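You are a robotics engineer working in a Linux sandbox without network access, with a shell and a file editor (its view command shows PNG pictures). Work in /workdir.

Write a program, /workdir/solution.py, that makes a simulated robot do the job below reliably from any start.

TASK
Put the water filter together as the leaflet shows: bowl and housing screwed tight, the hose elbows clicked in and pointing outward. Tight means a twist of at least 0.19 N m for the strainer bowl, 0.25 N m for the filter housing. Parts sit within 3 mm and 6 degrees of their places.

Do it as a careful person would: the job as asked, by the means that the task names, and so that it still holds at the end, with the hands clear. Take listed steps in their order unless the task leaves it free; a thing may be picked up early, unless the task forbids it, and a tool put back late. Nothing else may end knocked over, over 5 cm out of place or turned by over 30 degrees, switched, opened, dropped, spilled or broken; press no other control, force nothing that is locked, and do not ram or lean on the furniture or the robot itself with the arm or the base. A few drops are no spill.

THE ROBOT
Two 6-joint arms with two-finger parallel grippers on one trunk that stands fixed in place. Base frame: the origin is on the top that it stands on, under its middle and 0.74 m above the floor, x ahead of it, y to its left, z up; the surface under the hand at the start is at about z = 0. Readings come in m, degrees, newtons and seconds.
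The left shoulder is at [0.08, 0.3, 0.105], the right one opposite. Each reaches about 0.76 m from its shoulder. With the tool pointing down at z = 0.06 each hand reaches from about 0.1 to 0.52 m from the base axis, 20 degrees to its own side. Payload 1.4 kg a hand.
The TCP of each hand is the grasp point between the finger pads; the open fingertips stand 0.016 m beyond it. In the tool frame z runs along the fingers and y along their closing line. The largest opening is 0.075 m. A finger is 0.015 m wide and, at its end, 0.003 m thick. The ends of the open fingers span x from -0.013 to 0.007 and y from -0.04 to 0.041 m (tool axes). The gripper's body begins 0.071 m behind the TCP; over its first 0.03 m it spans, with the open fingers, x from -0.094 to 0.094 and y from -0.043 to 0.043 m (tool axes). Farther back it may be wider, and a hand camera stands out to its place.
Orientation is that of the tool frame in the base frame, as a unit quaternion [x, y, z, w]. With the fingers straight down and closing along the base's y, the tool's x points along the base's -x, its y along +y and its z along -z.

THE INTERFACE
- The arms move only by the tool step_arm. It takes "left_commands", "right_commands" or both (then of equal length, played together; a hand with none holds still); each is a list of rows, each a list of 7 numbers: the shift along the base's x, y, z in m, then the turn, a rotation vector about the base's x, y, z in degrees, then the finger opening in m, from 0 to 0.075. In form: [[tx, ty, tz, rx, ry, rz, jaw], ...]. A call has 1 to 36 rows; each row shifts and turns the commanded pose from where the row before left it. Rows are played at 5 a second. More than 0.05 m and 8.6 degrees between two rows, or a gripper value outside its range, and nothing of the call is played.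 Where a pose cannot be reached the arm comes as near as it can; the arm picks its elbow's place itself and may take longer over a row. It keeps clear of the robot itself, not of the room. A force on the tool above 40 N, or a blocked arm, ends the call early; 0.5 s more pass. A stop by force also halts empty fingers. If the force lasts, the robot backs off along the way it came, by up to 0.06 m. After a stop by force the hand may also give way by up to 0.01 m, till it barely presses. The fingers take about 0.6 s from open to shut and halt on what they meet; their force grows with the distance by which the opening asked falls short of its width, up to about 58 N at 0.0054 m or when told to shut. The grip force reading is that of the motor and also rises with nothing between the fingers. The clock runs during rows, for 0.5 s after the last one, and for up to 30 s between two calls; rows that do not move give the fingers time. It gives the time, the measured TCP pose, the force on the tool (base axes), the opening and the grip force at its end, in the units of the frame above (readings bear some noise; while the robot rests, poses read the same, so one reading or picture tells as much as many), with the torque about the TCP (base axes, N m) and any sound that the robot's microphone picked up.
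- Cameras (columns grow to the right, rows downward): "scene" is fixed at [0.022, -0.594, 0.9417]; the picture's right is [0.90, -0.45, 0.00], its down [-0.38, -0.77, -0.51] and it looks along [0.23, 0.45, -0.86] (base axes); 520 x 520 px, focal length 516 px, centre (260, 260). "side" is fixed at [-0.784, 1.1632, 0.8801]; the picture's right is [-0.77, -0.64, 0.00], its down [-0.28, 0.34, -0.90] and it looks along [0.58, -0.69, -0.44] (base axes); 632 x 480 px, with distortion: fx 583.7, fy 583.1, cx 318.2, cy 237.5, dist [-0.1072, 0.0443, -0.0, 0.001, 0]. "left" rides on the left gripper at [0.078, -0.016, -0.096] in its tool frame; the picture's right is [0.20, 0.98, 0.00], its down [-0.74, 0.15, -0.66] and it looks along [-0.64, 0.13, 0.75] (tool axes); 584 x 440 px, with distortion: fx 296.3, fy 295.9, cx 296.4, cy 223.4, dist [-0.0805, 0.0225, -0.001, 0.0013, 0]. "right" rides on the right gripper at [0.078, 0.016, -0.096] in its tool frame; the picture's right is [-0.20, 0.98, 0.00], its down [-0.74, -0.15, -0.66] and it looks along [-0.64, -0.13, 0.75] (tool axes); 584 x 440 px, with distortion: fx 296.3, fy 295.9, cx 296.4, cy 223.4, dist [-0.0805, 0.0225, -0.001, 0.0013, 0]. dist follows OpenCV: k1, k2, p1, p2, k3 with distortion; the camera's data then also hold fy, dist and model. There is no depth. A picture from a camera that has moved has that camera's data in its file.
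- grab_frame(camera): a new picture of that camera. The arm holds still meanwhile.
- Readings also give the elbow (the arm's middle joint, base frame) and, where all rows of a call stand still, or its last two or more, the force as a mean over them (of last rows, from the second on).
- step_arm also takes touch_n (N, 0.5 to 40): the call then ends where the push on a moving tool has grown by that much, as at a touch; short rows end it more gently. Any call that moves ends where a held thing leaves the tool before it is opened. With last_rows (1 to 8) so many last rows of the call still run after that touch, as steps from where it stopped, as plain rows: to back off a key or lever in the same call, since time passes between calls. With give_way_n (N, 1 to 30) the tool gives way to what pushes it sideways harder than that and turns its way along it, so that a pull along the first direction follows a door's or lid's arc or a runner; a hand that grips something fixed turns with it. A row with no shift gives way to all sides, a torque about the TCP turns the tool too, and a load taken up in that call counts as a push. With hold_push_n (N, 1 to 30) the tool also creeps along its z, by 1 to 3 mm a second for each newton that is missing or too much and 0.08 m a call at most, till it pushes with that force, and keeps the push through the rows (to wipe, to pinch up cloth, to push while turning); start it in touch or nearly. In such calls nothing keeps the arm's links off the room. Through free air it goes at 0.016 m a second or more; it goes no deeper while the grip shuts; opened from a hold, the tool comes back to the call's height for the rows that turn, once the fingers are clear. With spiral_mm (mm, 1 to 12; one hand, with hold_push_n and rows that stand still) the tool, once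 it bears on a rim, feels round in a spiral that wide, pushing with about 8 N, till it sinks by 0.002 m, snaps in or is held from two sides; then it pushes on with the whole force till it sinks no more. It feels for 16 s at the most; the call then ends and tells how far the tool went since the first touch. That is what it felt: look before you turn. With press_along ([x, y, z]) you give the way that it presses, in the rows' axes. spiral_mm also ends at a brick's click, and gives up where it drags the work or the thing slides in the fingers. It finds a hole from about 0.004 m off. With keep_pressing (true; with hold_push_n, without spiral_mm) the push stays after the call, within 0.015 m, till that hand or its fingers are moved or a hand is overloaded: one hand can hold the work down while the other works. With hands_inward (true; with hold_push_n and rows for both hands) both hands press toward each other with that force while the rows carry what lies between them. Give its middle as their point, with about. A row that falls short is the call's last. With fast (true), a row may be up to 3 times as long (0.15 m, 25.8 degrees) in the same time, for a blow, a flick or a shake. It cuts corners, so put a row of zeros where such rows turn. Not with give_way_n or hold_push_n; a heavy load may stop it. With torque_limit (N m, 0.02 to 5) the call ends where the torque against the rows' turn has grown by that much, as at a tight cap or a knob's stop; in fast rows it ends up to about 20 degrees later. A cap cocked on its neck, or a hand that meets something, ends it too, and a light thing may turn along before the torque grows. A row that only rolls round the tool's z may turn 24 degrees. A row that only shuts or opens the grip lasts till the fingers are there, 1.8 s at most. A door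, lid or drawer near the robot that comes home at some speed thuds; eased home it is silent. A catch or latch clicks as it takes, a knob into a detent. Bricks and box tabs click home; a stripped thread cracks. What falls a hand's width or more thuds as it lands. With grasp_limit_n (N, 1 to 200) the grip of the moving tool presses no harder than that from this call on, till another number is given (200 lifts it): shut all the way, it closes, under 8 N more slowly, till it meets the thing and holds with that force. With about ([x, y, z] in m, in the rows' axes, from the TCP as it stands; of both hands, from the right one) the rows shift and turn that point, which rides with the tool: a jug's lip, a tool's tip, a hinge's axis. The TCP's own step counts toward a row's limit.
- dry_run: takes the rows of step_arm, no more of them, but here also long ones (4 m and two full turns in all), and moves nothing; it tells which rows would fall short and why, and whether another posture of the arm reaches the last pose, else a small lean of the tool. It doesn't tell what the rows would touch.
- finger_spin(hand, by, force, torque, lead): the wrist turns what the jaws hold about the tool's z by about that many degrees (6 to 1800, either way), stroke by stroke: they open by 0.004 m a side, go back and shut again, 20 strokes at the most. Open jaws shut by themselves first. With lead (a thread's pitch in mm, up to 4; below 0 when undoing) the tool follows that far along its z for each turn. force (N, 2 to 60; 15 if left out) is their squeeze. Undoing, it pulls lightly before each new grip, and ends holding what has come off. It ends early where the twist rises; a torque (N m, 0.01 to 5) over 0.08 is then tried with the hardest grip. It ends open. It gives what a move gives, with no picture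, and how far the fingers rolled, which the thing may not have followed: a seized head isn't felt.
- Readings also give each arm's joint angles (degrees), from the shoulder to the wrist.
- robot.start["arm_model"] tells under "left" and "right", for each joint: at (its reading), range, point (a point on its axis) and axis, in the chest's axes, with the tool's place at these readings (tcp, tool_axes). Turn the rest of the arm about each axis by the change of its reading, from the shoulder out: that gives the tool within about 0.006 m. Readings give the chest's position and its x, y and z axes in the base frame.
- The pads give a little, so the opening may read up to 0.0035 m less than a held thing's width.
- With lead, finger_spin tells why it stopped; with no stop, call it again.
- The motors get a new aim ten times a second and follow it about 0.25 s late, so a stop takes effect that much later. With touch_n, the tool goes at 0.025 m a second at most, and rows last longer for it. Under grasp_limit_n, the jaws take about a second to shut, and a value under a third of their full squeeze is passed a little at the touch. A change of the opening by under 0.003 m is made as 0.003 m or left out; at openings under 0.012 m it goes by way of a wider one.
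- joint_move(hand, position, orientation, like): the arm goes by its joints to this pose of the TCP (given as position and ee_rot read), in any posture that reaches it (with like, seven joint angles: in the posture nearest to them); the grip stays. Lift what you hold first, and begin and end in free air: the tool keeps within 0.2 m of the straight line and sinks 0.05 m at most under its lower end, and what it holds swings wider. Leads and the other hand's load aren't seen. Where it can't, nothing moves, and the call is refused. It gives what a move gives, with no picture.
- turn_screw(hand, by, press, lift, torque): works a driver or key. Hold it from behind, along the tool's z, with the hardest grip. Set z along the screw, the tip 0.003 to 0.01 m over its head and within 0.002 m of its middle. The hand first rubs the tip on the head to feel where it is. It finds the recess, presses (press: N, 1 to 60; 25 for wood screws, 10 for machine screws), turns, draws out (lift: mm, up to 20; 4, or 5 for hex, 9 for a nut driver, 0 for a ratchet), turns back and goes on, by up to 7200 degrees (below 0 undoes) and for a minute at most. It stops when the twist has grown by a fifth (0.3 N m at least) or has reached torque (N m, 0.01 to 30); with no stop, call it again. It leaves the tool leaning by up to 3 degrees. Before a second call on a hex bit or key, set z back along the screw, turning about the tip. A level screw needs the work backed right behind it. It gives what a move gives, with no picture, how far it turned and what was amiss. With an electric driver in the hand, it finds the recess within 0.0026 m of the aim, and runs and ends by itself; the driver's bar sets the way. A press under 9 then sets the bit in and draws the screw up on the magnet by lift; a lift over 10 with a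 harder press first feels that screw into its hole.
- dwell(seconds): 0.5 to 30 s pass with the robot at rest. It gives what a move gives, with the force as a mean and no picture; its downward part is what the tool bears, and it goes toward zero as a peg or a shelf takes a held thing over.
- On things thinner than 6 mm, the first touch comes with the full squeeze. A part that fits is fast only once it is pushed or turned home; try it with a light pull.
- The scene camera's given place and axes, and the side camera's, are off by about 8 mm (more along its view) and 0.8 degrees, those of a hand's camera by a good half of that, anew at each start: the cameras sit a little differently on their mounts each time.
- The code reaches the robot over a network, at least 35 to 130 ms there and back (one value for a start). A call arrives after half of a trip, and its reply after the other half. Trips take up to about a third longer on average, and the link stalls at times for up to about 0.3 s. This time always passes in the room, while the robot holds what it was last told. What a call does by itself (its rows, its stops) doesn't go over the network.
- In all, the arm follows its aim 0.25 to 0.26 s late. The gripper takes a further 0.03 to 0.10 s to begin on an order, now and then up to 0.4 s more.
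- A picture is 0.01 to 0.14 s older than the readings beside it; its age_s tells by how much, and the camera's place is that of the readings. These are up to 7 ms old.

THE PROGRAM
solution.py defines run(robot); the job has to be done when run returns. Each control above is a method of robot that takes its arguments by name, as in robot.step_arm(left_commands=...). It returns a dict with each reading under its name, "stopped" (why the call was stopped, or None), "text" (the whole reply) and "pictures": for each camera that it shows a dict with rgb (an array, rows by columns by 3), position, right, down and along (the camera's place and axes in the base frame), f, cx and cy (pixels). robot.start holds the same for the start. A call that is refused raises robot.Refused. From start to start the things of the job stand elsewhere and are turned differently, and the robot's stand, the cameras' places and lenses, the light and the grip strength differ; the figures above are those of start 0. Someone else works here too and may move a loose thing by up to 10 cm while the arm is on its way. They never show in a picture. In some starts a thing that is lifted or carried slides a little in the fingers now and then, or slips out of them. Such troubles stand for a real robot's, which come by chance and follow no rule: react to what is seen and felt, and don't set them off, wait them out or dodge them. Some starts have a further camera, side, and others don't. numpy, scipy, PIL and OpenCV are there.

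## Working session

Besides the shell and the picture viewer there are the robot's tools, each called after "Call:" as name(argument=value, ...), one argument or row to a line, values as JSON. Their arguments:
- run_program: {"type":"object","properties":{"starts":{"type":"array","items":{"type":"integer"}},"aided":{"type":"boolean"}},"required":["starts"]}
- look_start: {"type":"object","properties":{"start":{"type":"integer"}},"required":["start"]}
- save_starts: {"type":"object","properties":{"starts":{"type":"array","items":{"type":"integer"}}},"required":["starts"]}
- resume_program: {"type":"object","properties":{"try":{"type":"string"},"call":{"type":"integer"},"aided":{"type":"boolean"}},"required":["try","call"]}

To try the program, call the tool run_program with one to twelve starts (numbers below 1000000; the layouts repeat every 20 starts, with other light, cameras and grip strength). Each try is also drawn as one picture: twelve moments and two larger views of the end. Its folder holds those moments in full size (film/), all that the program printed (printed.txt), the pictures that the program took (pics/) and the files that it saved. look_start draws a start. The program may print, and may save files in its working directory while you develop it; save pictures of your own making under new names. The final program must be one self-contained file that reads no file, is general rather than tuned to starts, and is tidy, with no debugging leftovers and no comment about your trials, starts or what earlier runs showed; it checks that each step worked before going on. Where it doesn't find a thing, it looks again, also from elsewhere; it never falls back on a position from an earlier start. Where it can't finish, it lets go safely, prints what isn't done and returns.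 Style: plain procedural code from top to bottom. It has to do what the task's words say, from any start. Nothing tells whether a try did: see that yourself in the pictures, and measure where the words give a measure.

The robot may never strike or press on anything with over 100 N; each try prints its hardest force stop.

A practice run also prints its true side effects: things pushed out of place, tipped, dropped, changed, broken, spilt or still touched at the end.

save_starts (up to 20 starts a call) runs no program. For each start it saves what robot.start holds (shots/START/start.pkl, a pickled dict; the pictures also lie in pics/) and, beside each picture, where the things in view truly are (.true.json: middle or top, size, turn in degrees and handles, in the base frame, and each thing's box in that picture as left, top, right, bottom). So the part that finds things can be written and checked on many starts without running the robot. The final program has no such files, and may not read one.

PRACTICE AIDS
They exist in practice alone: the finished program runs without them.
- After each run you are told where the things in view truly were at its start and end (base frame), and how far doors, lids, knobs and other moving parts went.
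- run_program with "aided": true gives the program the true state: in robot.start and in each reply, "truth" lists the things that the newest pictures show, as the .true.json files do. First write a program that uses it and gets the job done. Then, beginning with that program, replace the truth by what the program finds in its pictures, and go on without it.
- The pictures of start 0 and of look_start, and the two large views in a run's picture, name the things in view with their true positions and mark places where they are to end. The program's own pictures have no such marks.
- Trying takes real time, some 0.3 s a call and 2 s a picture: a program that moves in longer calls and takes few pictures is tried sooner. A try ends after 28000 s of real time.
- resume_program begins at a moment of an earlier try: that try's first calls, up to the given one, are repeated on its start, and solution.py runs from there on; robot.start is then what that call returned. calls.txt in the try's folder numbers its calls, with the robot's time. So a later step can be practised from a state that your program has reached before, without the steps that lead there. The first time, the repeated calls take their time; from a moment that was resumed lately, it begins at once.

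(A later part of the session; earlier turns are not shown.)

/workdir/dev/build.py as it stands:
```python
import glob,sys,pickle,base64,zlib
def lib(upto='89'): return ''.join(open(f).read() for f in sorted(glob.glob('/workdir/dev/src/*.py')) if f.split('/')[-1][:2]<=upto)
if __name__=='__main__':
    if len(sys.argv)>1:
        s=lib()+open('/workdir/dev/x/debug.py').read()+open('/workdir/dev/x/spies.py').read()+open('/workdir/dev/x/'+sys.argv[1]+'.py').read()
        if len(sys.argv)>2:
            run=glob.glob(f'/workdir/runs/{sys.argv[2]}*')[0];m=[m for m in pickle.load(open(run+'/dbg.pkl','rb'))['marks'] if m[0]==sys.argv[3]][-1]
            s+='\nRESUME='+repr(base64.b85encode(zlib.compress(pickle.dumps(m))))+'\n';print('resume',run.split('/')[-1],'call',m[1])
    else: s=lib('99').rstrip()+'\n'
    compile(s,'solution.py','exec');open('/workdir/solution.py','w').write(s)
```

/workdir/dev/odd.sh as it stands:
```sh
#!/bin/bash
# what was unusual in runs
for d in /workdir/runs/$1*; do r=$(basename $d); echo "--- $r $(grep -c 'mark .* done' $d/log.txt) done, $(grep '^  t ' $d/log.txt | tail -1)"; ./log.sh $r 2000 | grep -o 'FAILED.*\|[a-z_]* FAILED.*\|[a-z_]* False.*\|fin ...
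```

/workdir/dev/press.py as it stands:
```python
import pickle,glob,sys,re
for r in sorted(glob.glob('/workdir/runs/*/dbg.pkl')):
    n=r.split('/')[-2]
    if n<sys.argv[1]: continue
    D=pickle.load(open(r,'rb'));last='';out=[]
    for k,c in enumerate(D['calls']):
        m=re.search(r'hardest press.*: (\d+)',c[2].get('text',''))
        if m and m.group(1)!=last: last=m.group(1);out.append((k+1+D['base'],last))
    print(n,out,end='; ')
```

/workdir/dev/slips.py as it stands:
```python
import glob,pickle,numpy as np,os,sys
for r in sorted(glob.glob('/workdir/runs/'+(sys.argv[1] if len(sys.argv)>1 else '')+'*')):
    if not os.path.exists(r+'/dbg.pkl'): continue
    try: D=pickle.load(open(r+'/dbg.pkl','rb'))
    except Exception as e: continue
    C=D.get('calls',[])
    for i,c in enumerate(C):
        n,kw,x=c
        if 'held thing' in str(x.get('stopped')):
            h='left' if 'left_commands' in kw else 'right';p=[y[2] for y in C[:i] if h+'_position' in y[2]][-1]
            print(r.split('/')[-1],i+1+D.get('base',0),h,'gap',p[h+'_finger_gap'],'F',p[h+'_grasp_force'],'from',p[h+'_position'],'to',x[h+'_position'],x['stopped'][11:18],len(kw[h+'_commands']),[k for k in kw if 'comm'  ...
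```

Call:
run_program(
  starts=[203,22,36,35,16,29,70,17,212,213,214,219],
  aided=true,
)

```text
start 203: the program ran to its end; ended at 1954 s after 804 calls; force stops 0; side effects: none; picture: runs/055_start203/film.png
truly, at the start (base frame, m): gauze strainer middle [0.463, 0.234, 0.02], turned -60.0 degrees; seal ring middle [0.373, -0.103, 0.02], turned 96.0 degrees; filter cartridge middle [0.224, 0.185, 0.04], turned 17.0 degrees; strainer bowl middle [0.246, 0.448, 0.024], turned 141.0 degrees; filter housing middle [0.491, -0.201, 0.029], turned 3.0 degrees; hose elbow middle [0.464, 0.355, 0.008], turned 112.0 degrees; hose elbow middle [0.15, 0.452, 0.008], turned -165.0 degrees; elbow block middle [0.425, 0.49, 0.013], turned -90.0 degrees; seal rest middle [0.373, -0.103, 0.009], turned -84.0 degrees; filter leaflet middle [0.653, 0.294, 0.133], turned -86.0 degrees
truly, at the end (base frame, m): gauze strainer middle [0.35, 0.247, 0.074], turned -65.0 degrees; seal ring middle [0.35, 0.156, 0.044], turned 59.0 degrees; filter cartridge middle [0.35, 0.155, 0.098], turned 20.0 degrees; strainer bowl middle [0.35, 0.248, 0.071], turned -88.0 degrees; filter housing middle [0.35, 0.155, 0.095], turned -104.0 degrees; hose elbow middle [0.35, 0.338, 0.047], turned -91.0 degrees; hose elbow middle [0.35, 0.062, 0.047], turned -90.0 degrees; elbow block middle [0.425, 0.49, 0.013], turned -90.0 degrees; seal rest middle [0.373, -0.103, 0.009], turned -84.0 degrees

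start 22: the program ran to its end; ended at 2161 s after 807 calls; force stops 0; side effects: none; picture: runs/055_start22/film.png
truly, at the start (base frame, m): gauze strainer middle [0.252, 0.112, 0.02], turned 139.0 degrees; seal ring middle [0.37, -0.483, 0.02], turned 67.0 degrees; filter cartridge middle [0.099, -0.475, 0.04], turned -65.0 degrees; strainer bowl middle [0.258, -0.024, 0.024], turned -175.0 degrees; filter housing middle [0.244, -0.363, 0.029], turned 64.0 degrees; hose elbow middle [0.289, 0.18, 0.008], turned -31.0 degrees; hose elbow middle [0.345, -0.021, 0.013], turned 173.0 degrees; seal rest middle [0.37, -0.483, 0.009], turned -113.0 degrees; elbow block middle [0.425, 0.09, 0.013], turned -90.0 degrees; filter leaflet middle [0.64, -0.145, 0.133], turned -79.0 degrees
truly, at the end (base frame, m): gauze strainer middle [0.351, -0.152, 0.074], turned 102.0 degrees; seal ring middle [0.35, -0.245, 0.044], turned 93.0 degrees; filter cartridge middle [0.349, -0.245, 0.098], turned 49.0 degrees; strainer bowl middle [0.35, -0.152, 0.071], turned 141.0 degrees; filter housing middle [0.35, -0.245, 0.095], turned -129.0 degrees; hose elbow middle [0.35, -0.062, 0.047], turned -89.0 degrees; hose elbow middle [0.35, -0.338, 0.047], turned -90.0 degrees; seal rest middle [0.37, -0.483, 0.009], turned -113.0 degrees; elbow block middle [0.425, 0.09, 0.013], turned -90.0 degrees

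start 36: the program ran to its end; ended at 2679 s after 1069 calls; force stops 0; side effects: none; picture: runs/055_start36/film.png
truly, at the start (base frame, m): gauze strainer middle [0.574, 0.352, 0.02], turned 0.0 degrees; seal ring middle [0.302, -0.267, 0.02], turned 112.0 degrees; filter cartridge middle [0.428, -0.302, 0.04], turned 19.0 degrees; strainer bowl middle [0.296, 0.264, 0.024], turned 172.0 degrees; filter housing middle [0.517, -0.329, 0.029], turned -93.0 degrees; hose elbow middle [0.268, 0.141, 0.013], turned 121.0 degrees; hose elbow middle [0.286, 0.449, 0.008], turned 108.0 degrees; seal rest middle [0.302, -0.267, 0.009], turned -68.0 degrees; elbow block middle [0.425, 0.34, 0.013], turned -90.0 degrees; filter leaflet middle [0.591, -0.012, 0.133], turned -90.0 degrees
truly, at the end (base frame, m): gauze strainer middle [0.35, 0.098, 0.074], turned -32.0 degrees; seal ring middle [0.35, 0.006, 0.044], turned 130.0 degrees; filter cartridge middle [0.35, 0.005, 0.098], turned 57.0 degrees; strainer bowl middle [0.35, 0.098, 0.071], turned -176.0 degrees; filter housing middle [0.35, 0.005, 0.095], turned -150.0 degrees; hose elbow middle [0.35, 0.188, 0.047], turned -90.0 degrees; hose elbow middle [0.35, -0.088, 0.047], turned -90.0 degrees; seal rest middle [0.302, -0.267, 0.009], turned -68.0 degrees; elbow block middle [0.425, 0.34, 0.013], turned -90.0 degrees

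start 35: the program ran to its end; ended at 2168 s after 850 calls; force stops 0; side effects: none; picture: runs/055_start35/film.png
truly, at the start (base frame, m): gauze strainer middle [0.465, 0.238, 0.02], turned 22.0 degrees; seal ring middle [0.322, -0.211, 0.02], turned 78.0 degrees; filter cartridge middle [0.218, -0.206, 0.04], turned 5.0 degrees; strainer bowl middle [0.306, 0.46, 0.024], turned -9.0 degrees; filter housing middle [0.481, 0.024, 0.029], turned 66.0 degrees; hose elbow middle [0.424, 0.135, 0.008], turned 39.0 degrees; hose elbow middle [0.238, 0.328, 0.008], turned -65.0 degrees; elbow block middle [0.425, 0.39, 0.013], turned -90.0 degrees; seal rest middle [0.322, -0.211, 0.009], turned -102.0 degrees; filter leaflet middle [0.671, 0.123, 0.133], turned -91.0 degrees
truly, at the end (base frame, m): gauze strainer middle [0.35, 0.148, 0.074], turned 5.0 degrees; seal ring middle [0.35, 0.055, 0.044], turned 144.0 degrees; filter cartridge middle [0.35, 0.055, 0.098], turned 50.0 degrees; strainer bowl middle [0.35, 0.148, 0.071], turned -174.0 degrees; filter housing middle [0.35, 0.055, 0.095], turned -151.0 degrees; hose elbow middle [0.35, 0.238, 0.047], turned -90.0 degrees; hose elbow middle [0.35, -0.038, 0.047], turned -90.0 degrees; elbow block middle [0.425, 0.39, 0.013], turned -90.0 degrees; seal rest middle [0.322, -0.211, 0.009], turned -102.0 degrees

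start 16: the program ran to its end; ended at 2223 s after 920 calls; force stops 0; side effects: none; picture: runs/055_start16/film.png
truly, at the start (base frame, m): gauze strainer middle [0.574, 0.352, 0.02], turned 0.0 degrees; seal ring middle [0.302, -0.267, 0.02], turned 112.0 degrees; filter cartridge middle [0.428, -0.302, 0.04], turned 19.0 degrees; strainer bowl middle [0.296, 0.264, 0.024], turned 172.0 degrees; filter housing middle [0.517, -0.329, 0.029], turned -93.0 degrees; hose elbow middle [0.268, 0.141, 0.013], turned 121.0 degrees; hose elbow middle [0.286, 0.449, 0.008], turned 108.0 degrees; seal rest middle [0.302, -0.267, 0.009], turned -68.0 degrees; elbow block middle [0.425, 0.34, 0.013], turned -90.0 degrees; filter leaflet middle [0.591, -0.012, 0.133], turned -90.0 degrees
truly, at the end (base frame, m): gauze strainer middle [0.35, 0.097, 0.074], turned -34.0 degrees; seal ring middle [0.35, 0.006, 0.044], turned 143.0 degrees; filter cartridge middle [0.35, 0.004, 0.098], turned 63.0 degrees; strainer bowl middle [0.35, 0.098, 0.071], turned -136.0 degrees; filter housing middle [0.35, 0.005, 0.095], turned 137.0 degrees; hose elbow middle [0.35, 0.188, 0.047], turned -91.0 degrees; hose elbow middle [0.35, -0.088, 0.047], turned -89.0 degrees; seal rest middle [0.302, -0.267, 0.009], turned -68.0 degrees; elbow block middle [0.425, 0.34, 0.013], turned -90.0 degrees

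start 29: the program ran to its end; ended at 2102 s after 866 calls; force stops 0; side effects: none; picture: runs/055_start29/film.png
truly, at the start (base frame, m): gauze strainer middle [0.414, 0.059, 0.02], turned -94.0 degrees; seal ring middle [0.153, -0.196, 0.02], turned 79.0 degrees; filter cartridge middle [0.383, -0.095, 0.04], turned 33.0 degrees; strainer bowl middle [0.433, 0.183, 0.024], turned 41.0 degrees; filter housing middle [0.378, -0.229, 0.029], turned 121.0 degrees; hose elbow middle [0.151, 0.139, 0.008], turned 86.0 degrees; hose elbow middle [0.429, 0.285, 0.008], turned 118.0 degrees; elbow block middle [0.375, 0.34, 0.013], turned -90.0 degrees; filter leaflet middle [0.613, 0.104, 0.133], turned -86.0 degrees; seal rest middle [0.153, -0.196, 0.009], turned -101.0 degrees
truly, at the end (base frame, m): gauze strainer middle [0.3, 0.098, 0.074], turned -100.0 degrees; seal ring middle [0.301, 0.005, 0.044], turned 141.0 degrees; filter cartridge middle [0.3, 0.004, 0.098], turned 50.0 degrees; strainer bowl middle [0.3, 0.098, 0.071], turned -32.0 degrees; filter housing middle [0.3, 0.005, 0.095], turned 171.0 degrees; hose elbow middle [0.3, 0.188, 0.047], turned -90.0 degrees; hose elbow middle [0.3, -0.088, 0.047], turned -90.0 degrees; elbow block middle [0.375, 0.34, 0.013], turned -90.0 degrees; seal rest middle [0.153, -0.193, 0.009], turned -101.0 degrees

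start 70: the program ran to its end; ended at 1892 s after 710 calls; force stops 0; side effects: none; picture: runs/055_start70/film.png
truly, at the start (base frame, m): gauze strainer middle [0.501, 0.365, 0.02], turned -176.0 degrees; seal ring middle [0.268, -0.236, 0.02], turned 95.0 degrees; filter cartridge middle [0.21, -0.106, 0.04], turned -75.0 degrees; strainer bowl middle [0.146, 0.146, 0.024], turned 158.0 degrees; filter housing middle [0.412, -0.172, 0.029], turned 135.0 degrees; hose elbow middle [0.303, 0.312, 0.008], turned -66.0 degrees; hose elbow middle [0.465, 0.136, 0.008], turned 105.0 degrees; elbow block middle [0.375, 0.29, 0.013], turned -90.0 degrees; seal rest middle [0.268, -0.236, 0.009], turned -85.0 degrees; filter leaflet middle [0.623, 0.012, 0.133], turned -91.0 degrees
truly, at the end (base frame, m): gauze strainer middle [0.3, 0.047, 0.074], turned 123.0 degrees; seal ring middle [0.3, -0.046, 0.044], turned 59.0 degrees; filter cartridge middle [0.3, -0.045, 0.098], turned -84.0 degrees; strainer bowl middle [0.3, 0.048, 0.071], turned -5.0 degrees; filter housing middle [0.3, -0.045, 0.095], turned -166.0 degrees; hose elbow middle [0.3, 0.138, 0.047], turned -90.0 degrees; hose elbow middle [0.3, -0.138, 0.047], turned -89.0 degrees; seal rest middle [0.268, -0.236, 0.009], turned -85.0 degrees; elbow block middle [0.375, 0.29, 0.013], turned -90.0 degrees

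start 17: the program ran to its end; ended at 2125 s after 819 calls; force stops 0; side effects: none; picture: runs/055_start17/film.png
truly, at the start (base frame, m): gauze strainer middle [0.352, 0.362, 0.02], turned -178.0 degrees; seal ring middle [0.244, -0.38, 0.02], turned 123.0 degrees; filter cartridge middle [0.23, -0.157, 0.04], turned 15.0 degrees; strainer bowl middle [0.218, -0.061, 0.024], turned 34.0 degrees; filter housing middle [0.384, -0.511, 0.029], turned 82.0 degrees; hose elbow middle [0.23, 0.06, 0.008], turned 125.0 degrees; hose elbow middle [0.194, 0.175, 0.008], turned -129.0 degrees; elbow block middle [0.425, 0.19, 0.013], turned -90.0 degrees; seal rest middle [0.244, -0.38, 0.009], turned -57.0 degrees; filter leaflet middle [0.579, 0.025, 0.133], turned -92.0 degrees
truly, at the end (base frame, m): gauze strainer middle [0.351, -0.052, 0.074], turned 115.0 degrees; seal ring middle [0.35, -0.145, 0.044], turned 144.0 degrees; filter cartridge middle [0.35, -0.144, 0.098], turned -4.0 degrees; strainer bowl middle [0.35, -0.052, 0.071], turned -173.0 degrees; filter housing middle [0.35, -0.145, 0.095], turned -147.0 degrees; hose elbow middle [0.35, 0.038, 0.047], turned -89.0 degrees; hose elbow middle [0.35, -0.238, 0.047], turned -89.0 degrees; seal rest middle [0.244, -0.38, 0.009], turned -57.0 degrees; elbow block middle [0.425, 0.19, 0.013], turned -90.0 degrees

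start 212: the program ran to its end; ended at 2338 s after 972 calls; force stops 0; side effects: none; picture: runs/055_start212/film.png
truly, at the start (base frame, m): gauze strainer middle [0.447, 0.013, 0.02], turned 1.0 degrees; seal ring middle [0.378, -0.269, 0.02], turned 108.0 degrees; filter cartridge middle [0.254, -0.158, 0.04], turned 178.0 degrees; strainer bowl middle [0.309, 0.415, 0.024], turned 168.0 degrees; filter housing middle [0.538, -0.359, 0.029], turned -60.0 degrees; hose elbow middle [0.185, 0.187, 0.008], turned 148.0 degrees; hose elbow middle [0.525, 0.391, 0.008], turned -107.0 degrees; seal rest middle [0.378, -0.269, 0.009], turned -72.0 degrees; elbow block middle [0.425, 0.29, 0.013], turned -90.0 degrees; filter leaflet middle [0.648, -0.035, 0.133], turned -84.0 degrees
truly, at the end (base frame, m): gauze strainer middle [0.35, 0.048, 0.074], turned -3.0 degrees; seal ring middle [0.35, -0.045, 0.044], turned 123.0 degrees; filter cartridge middle [0.35, -0.046, 0.098], turned -163.0 degrees; strainer bowl middle [0.35, 0.048, 0.071], turned 59.0 degrees; filter housing middle [0.35, -0.045, 0.095], turned 160.0 degrees; hose elbow middle [0.35, 0.138, 0.047], turned -88.0 degrees; hose elbow middle [0.35, -0.138, 0.047], turned -90.0 degrees; seal rest middle [0.378, -0.269, 0.009], turned -72.0 degrees; elbow block middle [0.425, 0.29, 0.013], turned -90.0 degrees

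start 213: the program ran to its end; ended at 2270 s after 958 calls; force stops 0; side effects: none; picture: runs/055_start213/film.png
truly, at the start (base frame, m): gauze strainer middle [0.519, 0.177, 0.02], turned -148.0 degrees; seal ring middle [0.322, -0.281, 0.02], turned 56.0 degrees; filter cartridge middle [0.207, -0.348, 0.04], turned -95.0 degrees; strainer bowl middle [0.216, 0.264, 0.024], turned 161.0 degrees; filter housing middle [0.533, -0.074, 0.029], turned -173.0 degrees; hose elbow middle [0.586, 0.229, 0.008], turned 38.0 degrees; hose elbow middle [0.391, 0.427, 0.008], turned -161.0 degrees; elbow block middle [0.425, 0.29, 0.013], turned -90.0 degrees; seal rest middle [0.322, -0.281, 0.009], turned -124.0 degrees; filter leaflet middle [0.661, -0.046, 0.133], turned -87.0 degrees
truly, at the end (base frame, m): gauze strainer middle [0.35, 0.048, 0.074], turned 174.0 degrees; seal ring middle [0.35, -0.046, 0.044], turned 132.0 degrees; filter cartridge middle [0.351, -0.045, 0.098], turned -4.0 degrees; strainer bowl middle [0.35, 0.048, 0.071], turned -158.0 degrees; filter housing middle [0.35, -0.045, 0.095], turned 74.0 degrees; hose elbow middle [0.35, 0.138, 0.047], turned -90.0 degrees; hose elbow middle [0.35, -0.138, 0.047], turned -89.0 degrees; seal rest middle [0.322, -0.281, 0.009], turned -124.0 degrees; elbow block middle [0.425, 0.29, 0.013], turned -90.0 degrees

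start 214: the program ran to its end; ended at 2048 s after 871 calls; force stops 0; side effects: none; picture: runs/055_start214/film.png
truly, at the start (base frame, m): gauze strainer middle [0.43, 0.101, 0.02], turned -92.0 degrees; seal ring middle [0.31, -0.186, 0.02], turned 83.0 degrees; filter cartridge middle [0.396, -0.368, 0.04], turned 84.0 degrees; strainer bowl middle [0.204, 0.102, 0.024], turned -64.0 degrees; filter housing middle [0.479, -0.071, 0.029], turned -110.0 degrees; hose elbow middle [0.511, 0.216, 0.008], turned -74.0 degrees; hose elbow middle [0.415, 0.271, 0.014], turned -131.0 degrees; elbow block middle [0.425, 0.39, 0.013], turned -90.0 degrees; seal rest middle [0.31, -0.186, 0.009], turned -97.0 degrees; filter leaflet middle [0.679, 0.12, 0.133], turned -91.0 degrees
truly, at the end (base frame, m): gauze strainer middle [0.35, 0.148, 0.074], turned -95.0 degrees; seal ring middle [0.35, 0.055, 0.044], turned 126.0 degrees; filter cartridge middle [0.35, 0.055, 0.098], turned 151.0 degrees; strainer bowl middle [0.35, 0.148, 0.071], turned 172.0 degrees; filter housing middle [0.35, 0.055, 0.095], turned -68.0 degrees; hose elbow middle [0.35, 0.238, 0.047], turned -90.0 degrees; hose elbow middle [0.35, -0.038, 0.047], turned -90.0 degrees; elbow block middle [0.425, 0.39, 0.013], turned -90.0 degrees; seal rest middle [0.31, -0.186, 0.009], turned -97.0 degrees

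start 219: the program ran to its end; ended at 2000 s after 798 calls; force stops 0; side effects: none; picture: runs/055_start219/film.png
truly, at the start (base frame, m): gauze strainer middle [0.514, 0.246, 0.02], turned 43.0 degrees; seal ring middle [0.389, -0.386, 0.02], turned 92.0 degrees; filter cartridge middle [0.429, -0.045, 0.04], turned -87.0 degrees; strainer bowl middle [0.151, 0.206, 0.024], turned -38.0 degrees; filter housing middle [0.22, -0.431, 0.029], turned -80.0 degrees; hose elbow middle [0.26, 0.227, 0.008], turned -31.0 degrees; hose elbow middle [0.278, 0.033, 0.013], turned -101.0 degrees; elbow block middle [0.425, 0.19, 0.013], turned -90.0 degrees; seal rest middle [0.389, -0.386, 0.009], turned -88.0 degrees; filter leaflet middle [0.584, -0.23, 0.133], turned -93.0 degrees
truly, at the end (base frame, m): gauze strainer middle [0.351, -0.052, 0.074], turned 9.0 degrees; seal ring middle [0.35, -0.145, 0.044], turned 124.0 degrees; filter cartridge middle [0.35, -0.146, 0.098], turned -97.0 degrees; strainer bowl middle [0.35, -0.052, 0.071], turned 151.0 degrees; filter housing middle [0.35, -0.145, 0.095], turned -151.0 degrees; hose elbow middle [0.35, 0.038, 0.047], turned -90.0 degrees; hose elbow middle [0.35, -0.238, 0.047], turned -89.0 degrees; seal rest middle [0.389, -0.386, 0.009], turned -88.0 degrees; elbow block middle [0.425, 0.19, 0.013], turned -90.0 degrees; filter leaflet middle [0.584, -0.23, 0.133], turned -93.0 degrees
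```

```bash
cd /workdir/dev; python3 build.py; ./odd.sh 055; python3 press.py 055; grep -h "high_over\|raise_to" /workdir/runs/055*/log.txt | sort | uniq -c; python3 slips.py 055
```

```text
--- 055_start16 7 done,   t 2215.8 cpu 153
find_in cartridge 0.84/3|sink ['spiral_mm'][ 0.1 -1.9 -0.4]|touch_top left at [-0.3 1.7 3.7]|the held thing left the tool; the commanded pose is now the ]|pick FAILED|the held thing left the tool; the commanded pose is now the ]|go FAILED after 1|search_for orange elbow [255.1 273.7 8.1]|

--- 055_start17 7 done,   t 2120.0 cpu 159
sink ['spiral_mm'][-1.3 -0.1 0.9]|

--- 055_start203 7 done,   t 1945.4 cpu 127

--- 055_start212 7 done,   t 2332.7 cpu 129
shows_inner_part False|sink ['spiral_mm'][0.1 1.9 0.1]| None |(row 1: the arm can't take that pose from this posture; short by 0.0 m|

--- 055_start213 7 done,   t 2263.5 cpu 158
sink ['spiral_mm'][-1.5 0.1 -1.7]|

--- 055_start214 7 done,   t 2038.1 cpu 126

--- 055_start219 7 done,   t 1994.5 cpu 143
find_in bowl 0.56/3|sink ['spiral_mm'][-1.4 0.4 1.3]|

--- 055_start22 7 done,   t 2154.3 cpu 191
find_in cartridge 0.28/3|find_in gauze 0.80/3|find_in cartridge 0.81/2|find_in bowl 0.64/2|sink ['spiral_mm'][-2.6 1.2 0.9]|the held thing left the tool; the commanded pose is now the ]|pick FAILED|

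--- 055_start29 7 done,   t 2095.0 cpu 143
the held thing left the tool; the commanded pose is now the ]|close_on False gap 0.0 force 7.6|pick FAILED|sink ['spiral_mm'][0.1 3.5 7.5]|sink ['spiral_mm'][-2.3 -0.8 1.1]|

--- 055_start35 7 done,   t 2158.6 cpu 156
sink ['spiral_mm'][-1.8 6.3 11.8]|sink ['spiral_mm'][-0.7 -1.9 7.7]|

--- 055_start36 7 done,   t 2670.4 cpu 237
find_in gauze 0.34/3|find_in gauze 0.37/3|find_in gauze 0.74/3|route FAILED pad 0|go FAILED after 0|ml False [64, 65] [-0.1 -0.8 -1.8] [-0.1 2. -0. ]|ml False [64, 65, 66] [-0.1 -0.8 -1.8] [-0.1 2. -0. ]|touch_top left at [-1. -1.1 4.5]|sink ['spiral_mm'][-3.3 2.6 6.2]|the held thing left the tool; the commanded pose is now the ]|search_for green elbow [267.7 149.5 4.7]|the held thing left the tool; the commanded pose is now the ]|go FAILED after 1|search_for green elbow [215.7 265.8 6.3]|set_aside done|the held thing left the tool; the commanded pose is now the ]|go FAILED after 1|search_for green elbow [273.6 161.6 8.9]|sink ['spiral_mm'][-2.5 -0.1 1.1]|

--- 055_start70 7 done,   t 1886.9 cpu 119
sink ['spiral_mm'][-0.7 -1.5 -1.1]|sink ['spiral_mm'][-3. 3.5 6. ]|sink ['spiral_mm'][-0.8 1.4 1.3]|

055_start16 []; 055_start17 []; 055_start203 []; 055_start212 []; 055_start213 []; 055_start214 []; 055_start219 []; 055_start22 []; 055_start29 []; 055_start35 []; 055_start36 []; 055_start70 [];       1   raise_to raised
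055_start16 460 right gap 0.0556 F 41.2 from [0.5187, -0.3509, 0.0286] to [0.5197, -0.3502, 0.0721] row 6 ( 6 [] 
055_start16 836 left gap 0.0462 F 22.7 from [0.2935, 0.4506, 0.0615] to [0.247, 0.2784, 0.0417] row 29  31 [] 
055_start22 684 left gap 0.0473 F 21.0 from [0.3488, -0.006, 0.0236] to [0.3491, -0.0056, 0.0616] row 5 ( 6 [] 
055_start29 358 right gap 0.021 F 0.1 from [0.1525, -0.2134, 0.0381] to [0.152, -0.2134, 0.0383] row 3 ( 4 ['grasp_limit_n'] 
055_start36 753 left gap 0.0202 F 23.6 from [0.2487, 0.1515, 0.0215] to [0.2474, 0.1533, 0.0587] row 5 ( 6 [] 
055_start36 801 left gap 0.0473 F 22.4 from [0.2186, 0.1953, 0.0581] to [0.2458, 0.2107, 0.0903] row 6 ( 36 [] 
055_start36 823 left gap 0.0463 F 22.4 from [0.2222, 0.2546, 0.0605] to [0.2407, 0.2254, 0.0967] row 10  20 [] 
```

```bash
cd /workdir/dev && cp ../solution.py /tmp/sol_before.py && python3 build.py && cmp ../solution.py /tmp/sol_before.py && echo same; wc ../solution.py; ls /workdir; ls /workdir/dev
```

```text
same
  2431  15907 116538 ../solution.py
dev
pics
runs
shots
solution.py
start0
build.py
cal007.pkl
calls.py
crop.py
e6.py
e7.py
ed.py
final_046.py
final_050.py
gfit.py
ground.py
head_fit.pkl
kfit.py
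ld.py
load.py
log.sh
mc.py
mc2.py
mont.py
odd.sh
old
pics.py
press.py
replay.py
slips.py
src
src_043
src_046
t48.py
t49.py
t60.py
t61.py
t62.py
t63.py
t64.py
t65.py
t66.py
t67.py
t68.py
t69.py
t70.py
t71.py
t72.py
t73.py
t74.py
t75.py
t76.py
tt.py
x
```

Call:
run_program(
  starts=[312,313,314,315,316,317,318,319,320,321,322,323],
)

```text
start 312: the program ran to its end; ended at 2023 s after 848 calls; force stops 0; side effects: none; picture: runs/056_start312/film.png
truly, at the start (base frame, m): gauze strainer middle [0.447, 0.013, 0.02], turned 1.0 degrees; seal ring middle [0.378, -0.269, 0.02], turned 108.0 degrees; filter cartridge middle [0.254, -0.158, 0.04], turned 178.0 degrees; strainer bowl middle [0.309, 0.415, 0.024], turned 168.0 degrees; filter housing middle [0.538, -0.359, 0.029], turned -60.0 degrees; hose elbow middle [0.185, 0.187, 0.008], turned 148.0 degrees; hose elbow middle [0.525, 0.391, 0.008], turned -107.0 degrees; seal rest middle [0.378, -0.269, 0.009], turned -72.0 degrees; elbow block middle [0.425, 0.29, 0.013], turned -90.0 degrees; filter leaflet middle [0.648, -0.035, 0.133], turned -84.0 degrees
truly, at the end (base frame, m): gauze strainer middle [0.35, 0.048, 0.074], turned -3.0 degrees; seal ring middle [0.35, -0.045, 0.044], turned 134.0 degrees; filter cartridge middle [0.35, -0.044, 0.098], turned -163.0 degrees; strainer bowl middle [0.35, 0.048, 0.071], turned 71.0 degrees; filter housing middle [0.35, -0.045, 0.095], turned 158.0 degrees; hose elbow middle [0.35, 0.138, 0.047], turned -90.0 degrees; hose elbow middle [0.35, -0.138, 0.047], turned -89.0 degrees; seal rest middle [0.378, -0.269, 0.009], turned -72.0 degrees; elbow block middle [0.425, 0.29, 0.013], turned -90.0 degrees
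The filter is put together.

start 313: the program ran to its end; ended at 2120 s after 894 calls; force stops 0; side effects: none; picture: runs/056_start313/film.png
truly, at the start (base frame, m): gauze strainer middle [0.519, 0.177, 0.02], turned -148.0 degrees; seal ring middle [0.322, -0.281, 0.02], turned 56.0 degrees; filter cartridge middle [0.207, -0.348, 0.04], turned -95.0 degrees; strainer bowl middle [0.216, 0.264, 0.024], turned 161.0 degrees; filter housing middle [0.533, -0.074, 0.029], turned -173.0 degrees; hose elbow middle [0.586, 0.229, 0.008], turned 38.0 degrees; hose elbow middle [0.391, 0.427, 0.008], turned -161.0 degrees; elbow block middle [0.425, 0.29, 0.013], turned -90.0 degrees; seal rest middle [0.322, -0.281, 0.009], turned -124.0 degrees; filter leaflet middle [0.661, -0.046, 0.133], turned -87.0 degrees
truly, at the end (base frame, m): gauze strainer middle [0.351, 0.048, 0.074], turned -177.0 degrees; seal ring middle [0.349, -0.045, 0.044], turned 134.0 degrees; filter cartridge middle [0.35, -0.045, 0.098], turned -3.0 degrees; strainer bowl middle [0.35, 0.048, 0.071], turned 75.0 degrees; filter housing middle [0.35, -0.045, 0.095], turned 17.0 degrees; hose elbow middle [0.35, 0.138, 0.047], turned -90.0 degrees; hose elbow middle [0.35, -0.138, 0.047], turned -90.0 degrees; seal rest middle [0.322, -0.281, 0.009], turned -124.0 degrees; elbow block middle [0.425, 0.29, 0.013], turned -90.0 degrees
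The filter is put together.

start 314: the program ran to its end; ended at 2134 s after 822 calls; force stops 0; side effects: none; picture: runs/056_start314/film.png
truly, at the start (base frame, m): gauze strainer middle [0.43, 0.101, 0.02], turned -92.0 degrees; seal ring middle [0.31, -0.186, 0.02], turned 83.0 degrees; filter cartridge middle [0.396, -0.368, 0.04], turned 84.0 degrees; strainer bowl middle [0.204, 0.102, 0.024], turned -64.0 degrees; filter housing middle [0.479, -0.071, 0.029], turned -110.0 degrees; hose elbow middle [0.511, 0.216, 0.008], turned -74.0 degrees; hose elbow middle [0.415, 0.271, 0.014], turned -131.0 degrees; elbow block middle [0.425, 0.39, 0.013], turned -90.0 degrees; seal rest middle [0.31, -0.186, 0.009], turned -97.0 degrees; filter leaflet middle [0.679, 0.12, 0.133], turned -91.0 degrees
truly, at the end (base frame, m): gauze strainer middle [0.35, 0.148, 0.074], turned -95.0 degrees; seal ring middle [0.351, 0.055, 0.044], turned 128.0 degrees; filter cartridge middle [0.35, 0.055, 0.098], turned 151.0 degrees; strainer bowl middle [0.35, 0.148, 0.071], turned 174.0 degrees; filter housing middle [0.35, 0.055, 0.095], turned -67.0 degrees; hose elbow middle [0.35, 0.238, 0.047], turned -90.0 degrees; hose elbow middle [0.35, -0.038, 0.047], turned -91.0 degrees; elbow block middle [0.425, 0.39, 0.013], turned -90.0 degrees; seal rest middle [0.31, -0.186, 0.009], turned -97.0 degrees
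The filter is put together.

start 315: the program ran to its end; ended at 1996 s after 809 calls; force stops 0; side effects: none; picture: runs/056_start315/film.png
truly, at the start (base frame, m): gauze strainer middle [0.465, 0.238, 0.02], turned 22.0 degrees; seal ring middle [0.322, -0.211, 0.02], turned 78.0 degrees; filter cartridge middle [0.218, -0.206, 0.04], turned 5.0 degrees; strainer bowl middle [0.306, 0.46, 0.024], turned -9.0 degrees; filter housing middle [0.481, 0.024, 0.029], turned 66.0 degrees; hose elbow middle [0.424, 0.135, 0.008], turned 39.0 degrees; hose elbow middle [0.238, 0.328, 0.008], turned -65.0 degrees; elbow block middle [0.425, 0.39, 0.013], turned -90.0 degrees; seal rest middle [0.322, -0.211, 0.009], turned -102.0 degrees; filter leaflet middle [0.671, 0.123, 0.133], turned -91.0 degrees
truly, at the end (base frame, m): gauze strainer middle [0.35, 0.147, 0.074], turned 4.0 degrees; seal ring middle [0.35, 0.055, 0.044], turned 143.0 degrees; filter cartridge middle [0.35, 0.055, 0.098], turned 58.0 degrees; strainer bowl middle [0.35, 0.148, 0.071], turned -174.0 degrees; filter housing middle [0.35, 0.055, 0.095], turned -154.0 degrees; hose elbow middle [0.35, 0.238, 0.047], turned -90.0 degrees; hose elbow middle [0.35, -0.038, 0.047], turned -90.0 degrees; elbow block middle [0.425, 0.39, 0.013], turned -90.0 degrees; seal rest middle [0.322, -0.211, 0.009], turned -102.0 degrees
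The filter is put together.

start 316: the program ran to its end; ended at 2134 s after 848 calls; force stops 0; side effects: none; picture: runs/056_start316/film.png
truly, at the start (base frame, m): gauze strainer middle [0.574, 0.352, 0.02], turned 0.0 degrees; seal ring middle [0.302, -0.267, 0.02], turned 112.0 degrees; filter cartridge middle [0.428, -0.302, 0.04], turned 19.0 degrees; strainer bowl middle [0.296, 0.264, 0.024], turned 172.0 degrees; filter housing middle [0.517, -0.329, 0.029], turned -93.0 degrees; hose elbow middle [0.268, 0.141, 0.013], turned 121.0 degrees; hose elbow middle [0.286, 0.449, 0.008], turned 108.0 degrees; seal rest middle [0.302, -0.267, 0.009], turned -68.0 degrees; elbow block middle [0.425, 0.34, 0.013], turned -90.0 degrees; filter leaflet middle [0.591, -0.012, 0.133], turned -90.0 degrees
truly, at the end (base frame, m): gauze strainer middle [0.35, 0.098, 0.074], turned -29.0 degrees; seal ring middle [0.35, 0.005, 0.044], turned 134.0 degrees; filter cartridge middle [0.35, 0.005, 0.098], turned 63.0 degrees; strainer bowl middle [0.35, 0.098, 0.071], turned -139.0 degrees; filter housing middle [0.35, 0.005, 0.095], turned -151.0 degrees; hose elbow middle [0.35, 0.188, 0.047], turned -91.0 degrees; hose elbow middle [0.35, -0.088, 0.047], turned -90.0 degrees; seal rest middle [0.302, -0.267, 0.009], turned -68.0 degrees; elbow block middle [0.425, 0.34, 0.013], turned -90.0 degrees
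The filter is put together.

start 317: the program ran to its end; ended at 2106 s after 850 calls; force stops 0; side effects: none; picture: runs/056_start317/film.png
truly, at the start (base frame, m): gauze strainer middle [0.352, 0.362, 0.02], turned -178.0 degrees; seal ring middle [0.244, -0.38, 0.02], turned 123.0 degrees; filter cartridge middle [0.23, -0.157, 0.04], turned 15.0 degrees; strainer bowl middle [0.218, -0.061, 0.024], turned 34.0 degrees; filter housing middle [0.384, -0.511, 0.029], turned 82.0 degrees; hose elbow middle [0.23, 0.06, 0.008], turned 125.0 degrees; hose elbow middle [0.194, 0.175, 0.008], turned -129.0 degrees; elbow block middle [0.425, 0.19, 0.013], turned -90.0 degrees; seal rest middle [0.244, -0.38, 0.009], turned -57.0 degrees; filter leaflet middle [0.579, 0.025, 0.133], turned -92.0 degrees
truly, at the end (base frame, m): gauze strainer middle [0.35, -0.052, 0.074], turned 114.0 degrees; seal ring middle [0.35, -0.145, 0.044], turned 119.0 degrees; filter cartridge middle [0.349, -0.145, 0.098], turned 12.0 degrees; strainer bowl middle [0.35, -0.052, 0.071], turned -149.0 degrees; filter housing middle [0.35, -0.145, 0.095], turned -152.0 degrees; hose elbow middle [0.35, 0.038, 0.047], turned -90.0 degrees; hose elbow middle [0.35, -0.238, 0.047], turned -89.0 degrees; seal rest middle [0.244, -0.38, 0.009], turned -57.0 degrees; elbow block middle [0.425, 0.19, 0.013], turned -90.0 degrees
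The filter is put together.

start 318: the program ran to its end; ended at 2203 s after 884 calls; force stops 0; side effects: none; picture: runs/056_start318/film.png
truly, at the start (base frame, m): gauze strainer middle [0.444, 0.466, 0.02], turned -62.0 degrees; seal ring middle [0.215, -0.123, 0.02], turned 63.0 degrees; filter cartridge middle [0.471, -0.024, 0.04], turned 42.0 degrees; strainer bowl middle [0.214, 0.256, 0.024], turned -38.0 degrees; filter housing middle [0.318, -0.366, 0.029], turned -48.0 degrees; hose elbow middle [0.353, 0.316, 0.008], turned 67.0 degrees; hose elbow middle [0.435, 0.072, 0.012], turned 54.0 degrees; elbow block middle [0.425, 0.34, 0.013], turned -90.0 degrees; seal rest middle [0.215, -0.123, 0.009], turned -117.0 degrees; filter leaflet middle [0.646, 0.151, 0.133], turned -86.0 degrees
truly, at the end (base frame, m): gauze strainer middle [0.351, 0.098, 0.074], turned -127.0 degrees; seal ring middle [0.351, 0.005, 0.044], turned 129.0 degrees; filter cartridge middle [0.35, 0.005, 0.098], turned 24.0 degrees; strainer bowl middle [0.35, 0.098, 0.071], turned 143.0 degrees; filter housing middle [0.35, 0.005, 0.095], turned -80.0 degrees; hose elbow middle [0.35, 0.188, 0.047], turned -89.0 degrees; hose elbow middle [0.35, -0.088, 0.047], turned -90.0 degrees; elbow block middle [0.425, 0.34, 0.013], turned -90.0 degrees; seal rest middle [0.215, -0.123, 0.009], turned -117.0 degrees
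The filter is put together.

start 319: the program ran to its end; ended at 1226 s after 481 calls; force stops 0; side effects: none; picture: runs/056_start319/film.png
truly, at the start (base frame, m): gauze strainer middle [0.514, 0.246, 0.02], turned 43.0 degrees; seal ring middle [0.389, -0.386, 0.02], turned 92.0 degrees; filter cartridge middle [0.429, -0.045, 0.04], turned -87.0 degrees; strainer bowl middle [0.151, 0.206, 0.024], turned -38.0 degrees; filter housing middle [0.22, -0.431, 0.029], turned -80.0 degrees; hose elbow middle [0.26, 0.227, 0.008], turned -31.0 degrees; hose elbow middle [0.278, 0.033, 0.013], turned -101.0 degrees; elbow block middle [0.425, 0.19, 0.013], turned -90.0 degrees; seal rest middle [0.389, -0.386, 0.009], turned -88.0 degrees; filter leaflet middle [0.584, -0.23, 0.133], turned -93.0 degrees
truly, at the end (base frame, m): gauze strainer middle [0.351, -0.052, 0.074], turned 10.0 degrees; seal ring middle [0.35, -0.144, 0.044], turned 118.0 degrees; filter cartridge middle [0.429, -0.045, 0.04], turned -87.0 degrees; strainer bowl middle [0.35, -0.052, 0.071], turned 131.0 degrees; filter housing middle [0.22, -0.431, 0.029], turned -80.0 degrees; hose elbow middle [0.26, 0.227, 0.008], turned -31.0 degrees; hose elbow middle [0.278, 0.033, 0.013], turned -101.0 degrees; seal rest middle [0.389, -0.386, 0.009], turned -88.0 degrees; elbow block middle [0.425, 0.19, 0.013], turned -90.0 degrees; filter leaflet middle [0.584, -0.23, 0.133], turned -93.0 degrees
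Stopped: no hand can bring the seal ring from where it lies to its place. Not fitted: seal ring, filter cartridge, filter housing, green elbow, orange elbow.

start 320: the program ran to its end; ended at 2050 s after 758 calls; force stops 0; side effects: none; picture: runs/056_start320/film.png
truly, at the start (base frame, m): gauze strainer middle [0.287, 0.211, 0.02], turned -105.0 degrees; seal ring middle [0.271, -0.29, 0.02], turned 65.0 degrees; filter cartridge middle [0.287, -0.459, 0.04], turned 159.0 degrees; strainer bowl middle [0.162, 0.207, 0.024], turned 65.0 degrees; filter housing middle [0.502, -0.279, 0.029], turned -43.0 degrees; hose elbow middle [0.26, 0.431, 0.008], turned 85.0 degrees; hose elbow middle [0.219, 0.08, 0.014], turned 53.0 degrees; elbow block middle [0.375, 0.29, 0.013], turned -90.0 degrees; seal rest middle [0.271, -0.29, 0.009], turned -115.0 degrees; filter leaflet middle [0.591, 0.039, 0.133], turned -82.0 degrees
truly, at the end (base frame, m): gauze strainer middle [0.3, 0.048, 0.074], turned -135.0 degrees; seal ring middle [0.3, -0.046, 0.044], turned 20.0 degrees; filter cartridge middle [0.301, -0.045, 0.098], turned -123.0 degrees; strainer bowl middle [0.3, 0.048, 0.071], turned 126.0 degrees; filter housing middle [0.3, -0.045, 0.095], turned -177.0 degrees; hose elbow middle [0.3, 0.138, 0.047], turned -90.0 degrees; hose elbow middle [0.3, -0.138, 0.047], turned -89.0 degrees; seal rest middle [0.271, -0.29, 0.009], turned -115.0 degrees; elbow block middle [0.375, 0.29, 0.013], turned -90.0 degrees
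The filter is put together.

start 321: the program ran to its end; ended at 2094 s after 844 calls; force stops 0; side effects: none; picture: runs/056_start321/film.png
truly, at the start (base frame, m): gauze strainer middle [0.453, 0.143, 0.02], turned -48.0 degrees; seal ring middle [0.232, -0.177, 0.02], turned 81.0 degrees; filter cartridge middle [0.44, 0.035, 0.04], turned 135.0 degrees; strainer bowl middle [0.332, 0.453, 0.024], turned -121.0 degrees; filter housing middle [0.439, -0.262, 0.029], turned -119.0 degrees; hose elbow middle [0.232, 0.034, 0.008], turned 174.0 degrees; hose elbow middle [0.261, 0.267, 0.008], turned 7.0 degrees; elbow block middle [0.425, 0.29, 0.013], turned -90.0 degrees; seal rest middle [0.232, -0.177, 0.009], turned -99.0 degrees; filter leaflet middle [0.662, 0.006, 0.133], turned -94.0 degrees
truly, at the end (base frame, m): gauze strainer middle [0.35, 0.047, 0.074], turned -67.0 degrees; seal ring middle [0.35, -0.045, 0.044], turned 22.0 degrees; filter cartridge middle [0.351, -0.045, 0.098], turned 141.0 degrees; strainer bowl middle [0.35, 0.048, 0.071], turned -158.0 degrees; filter housing middle [0.35, -0.045, 0.095], turned 157.0 degrees; hose elbow middle [0.35, 0.138, 0.047], turned -90.0 degrees; hose elbow middle [0.35, -0.138, 0.047], turned -90.0 degrees; seal rest middle [0.232, -0.177, 0.009], turned -99.0 degrees; elbow block middle [0.427, 0.289, 0.013], turned -87.0 degrees
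The filter is put together.

start 322: the program ran to its end; ended at 2326 s after 858 calls; force stops 0; side effects: none; picture: runs/056_start322/film.png
truly, at the start (base frame, m): gauze strainer middle [0.252, 0.112, 0.02], turned 139.0 degrees; seal ring middle [0.37, -0.483, 0.02], turned 67.0 degrees; filter cartridge middle [0.099, -0.475, 0.04], turned -65.0 degrees; strainer bowl middle [0.258, -0.024, 0.024], turned -175.0 degrees; filter housing middle [0.244, -0.363, 0.029], turned 64.0 degrees; hose elbow middle [0.289, 0.18, 0.008], turned -31.0 degrees; hose elbow middle [0.345, -0.021, 0.013], turned 173.0 degrees; seal rest middle [0.37, -0.483, 0.009], turned -113.0 degrees; elbow block middle [0.425, 0.09, 0.013], turned -90.0 degrees; filter leaflet middle [0.64, -0.145, 0.133], turned -79.0 degrees
truly, at the end (base frame, m): gauze strainer middle [0.35, -0.152, 0.074], turned 100.0 degrees; seal ring middle [0.35, -0.245, 0.044], turned 92.0 degrees; filter cartridge middle [0.35, -0.245, 0.098], turned 62.0 degrees; strainer bowl middle [0.35, -0.152, 0.071], turned 142.0 degrees; filter housing middle [0.35, -0.245, 0.095], turned -127.0 degrees; hose elbow middle [0.35, -0.338, 0.047], turned -91.0 degrees; seal rest middle [0.37, -0.483, 0.009], turned -113.0 degrees; elbow block middle [0.425, 0.09, 0.013], turned -90.0 degrees
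The filter is put together.

start 323: the program ran to its end; ended at 2063 s after 831 calls; force stops 0; side effects: none; picture: runs/056_start323/film.png
truly, at the start (base frame, m): gauze strainer middle [0.463, 0.234, 0.02], turned -60.0 degrees; seal ring middle [0.373, -0.103, 0.02], turned 96.0 degrees; filter cartridge middle [0.224, 0.185, 0.04], turned 17.0 degrees; strainer bowl middle [0.246, 0.448, 0.024], turned 141.0 degrees; filter housing middle [0.491, -0.201, 0.029], turned 3.0 degrees; hose elbow middle [0.464, 0.355, 0.008], turned 112.0 degrees; hose elbow middle [0.15, 0.452, 0.008], turned -165.0 degrees; elbow block middle [0.425, 0.49, 0.013], turned -90.0 degrees; seal rest middle [0.373, -0.103, 0.009], turned -84.0 degrees; filter leaflet middle [0.653, 0.294, 0.133], turned -86.0 degrees
truly, at the end (base frame, m): gauze strainer middle [0.35, 0.248, 0.074], turned -65.0 degrees; seal ring middle [0.35, 0.155, 0.044], turned 63.0 degrees; filter cartridge middle [0.35, 0.155, 0.098], turned 23.0 degrees; strainer bowl middle [0.35, 0.248, 0.071], turned -75.0 degrees; filter housing middle [0.35, 0.155, 0.095], turned -163.0 degrees; hose elbow middle [0.35, 0.338, 0.047], turned -91.0 degrees; hose elbow middle [0.35, 0.062, 0.047], turned -90.0 degrees; elbow block middle [0.425, 0.49, 0.013], turned -90.0 degrees; seal rest middle [0.373, -0.103, 0.009], turned -84.0 degrees
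The filter is put together.
```

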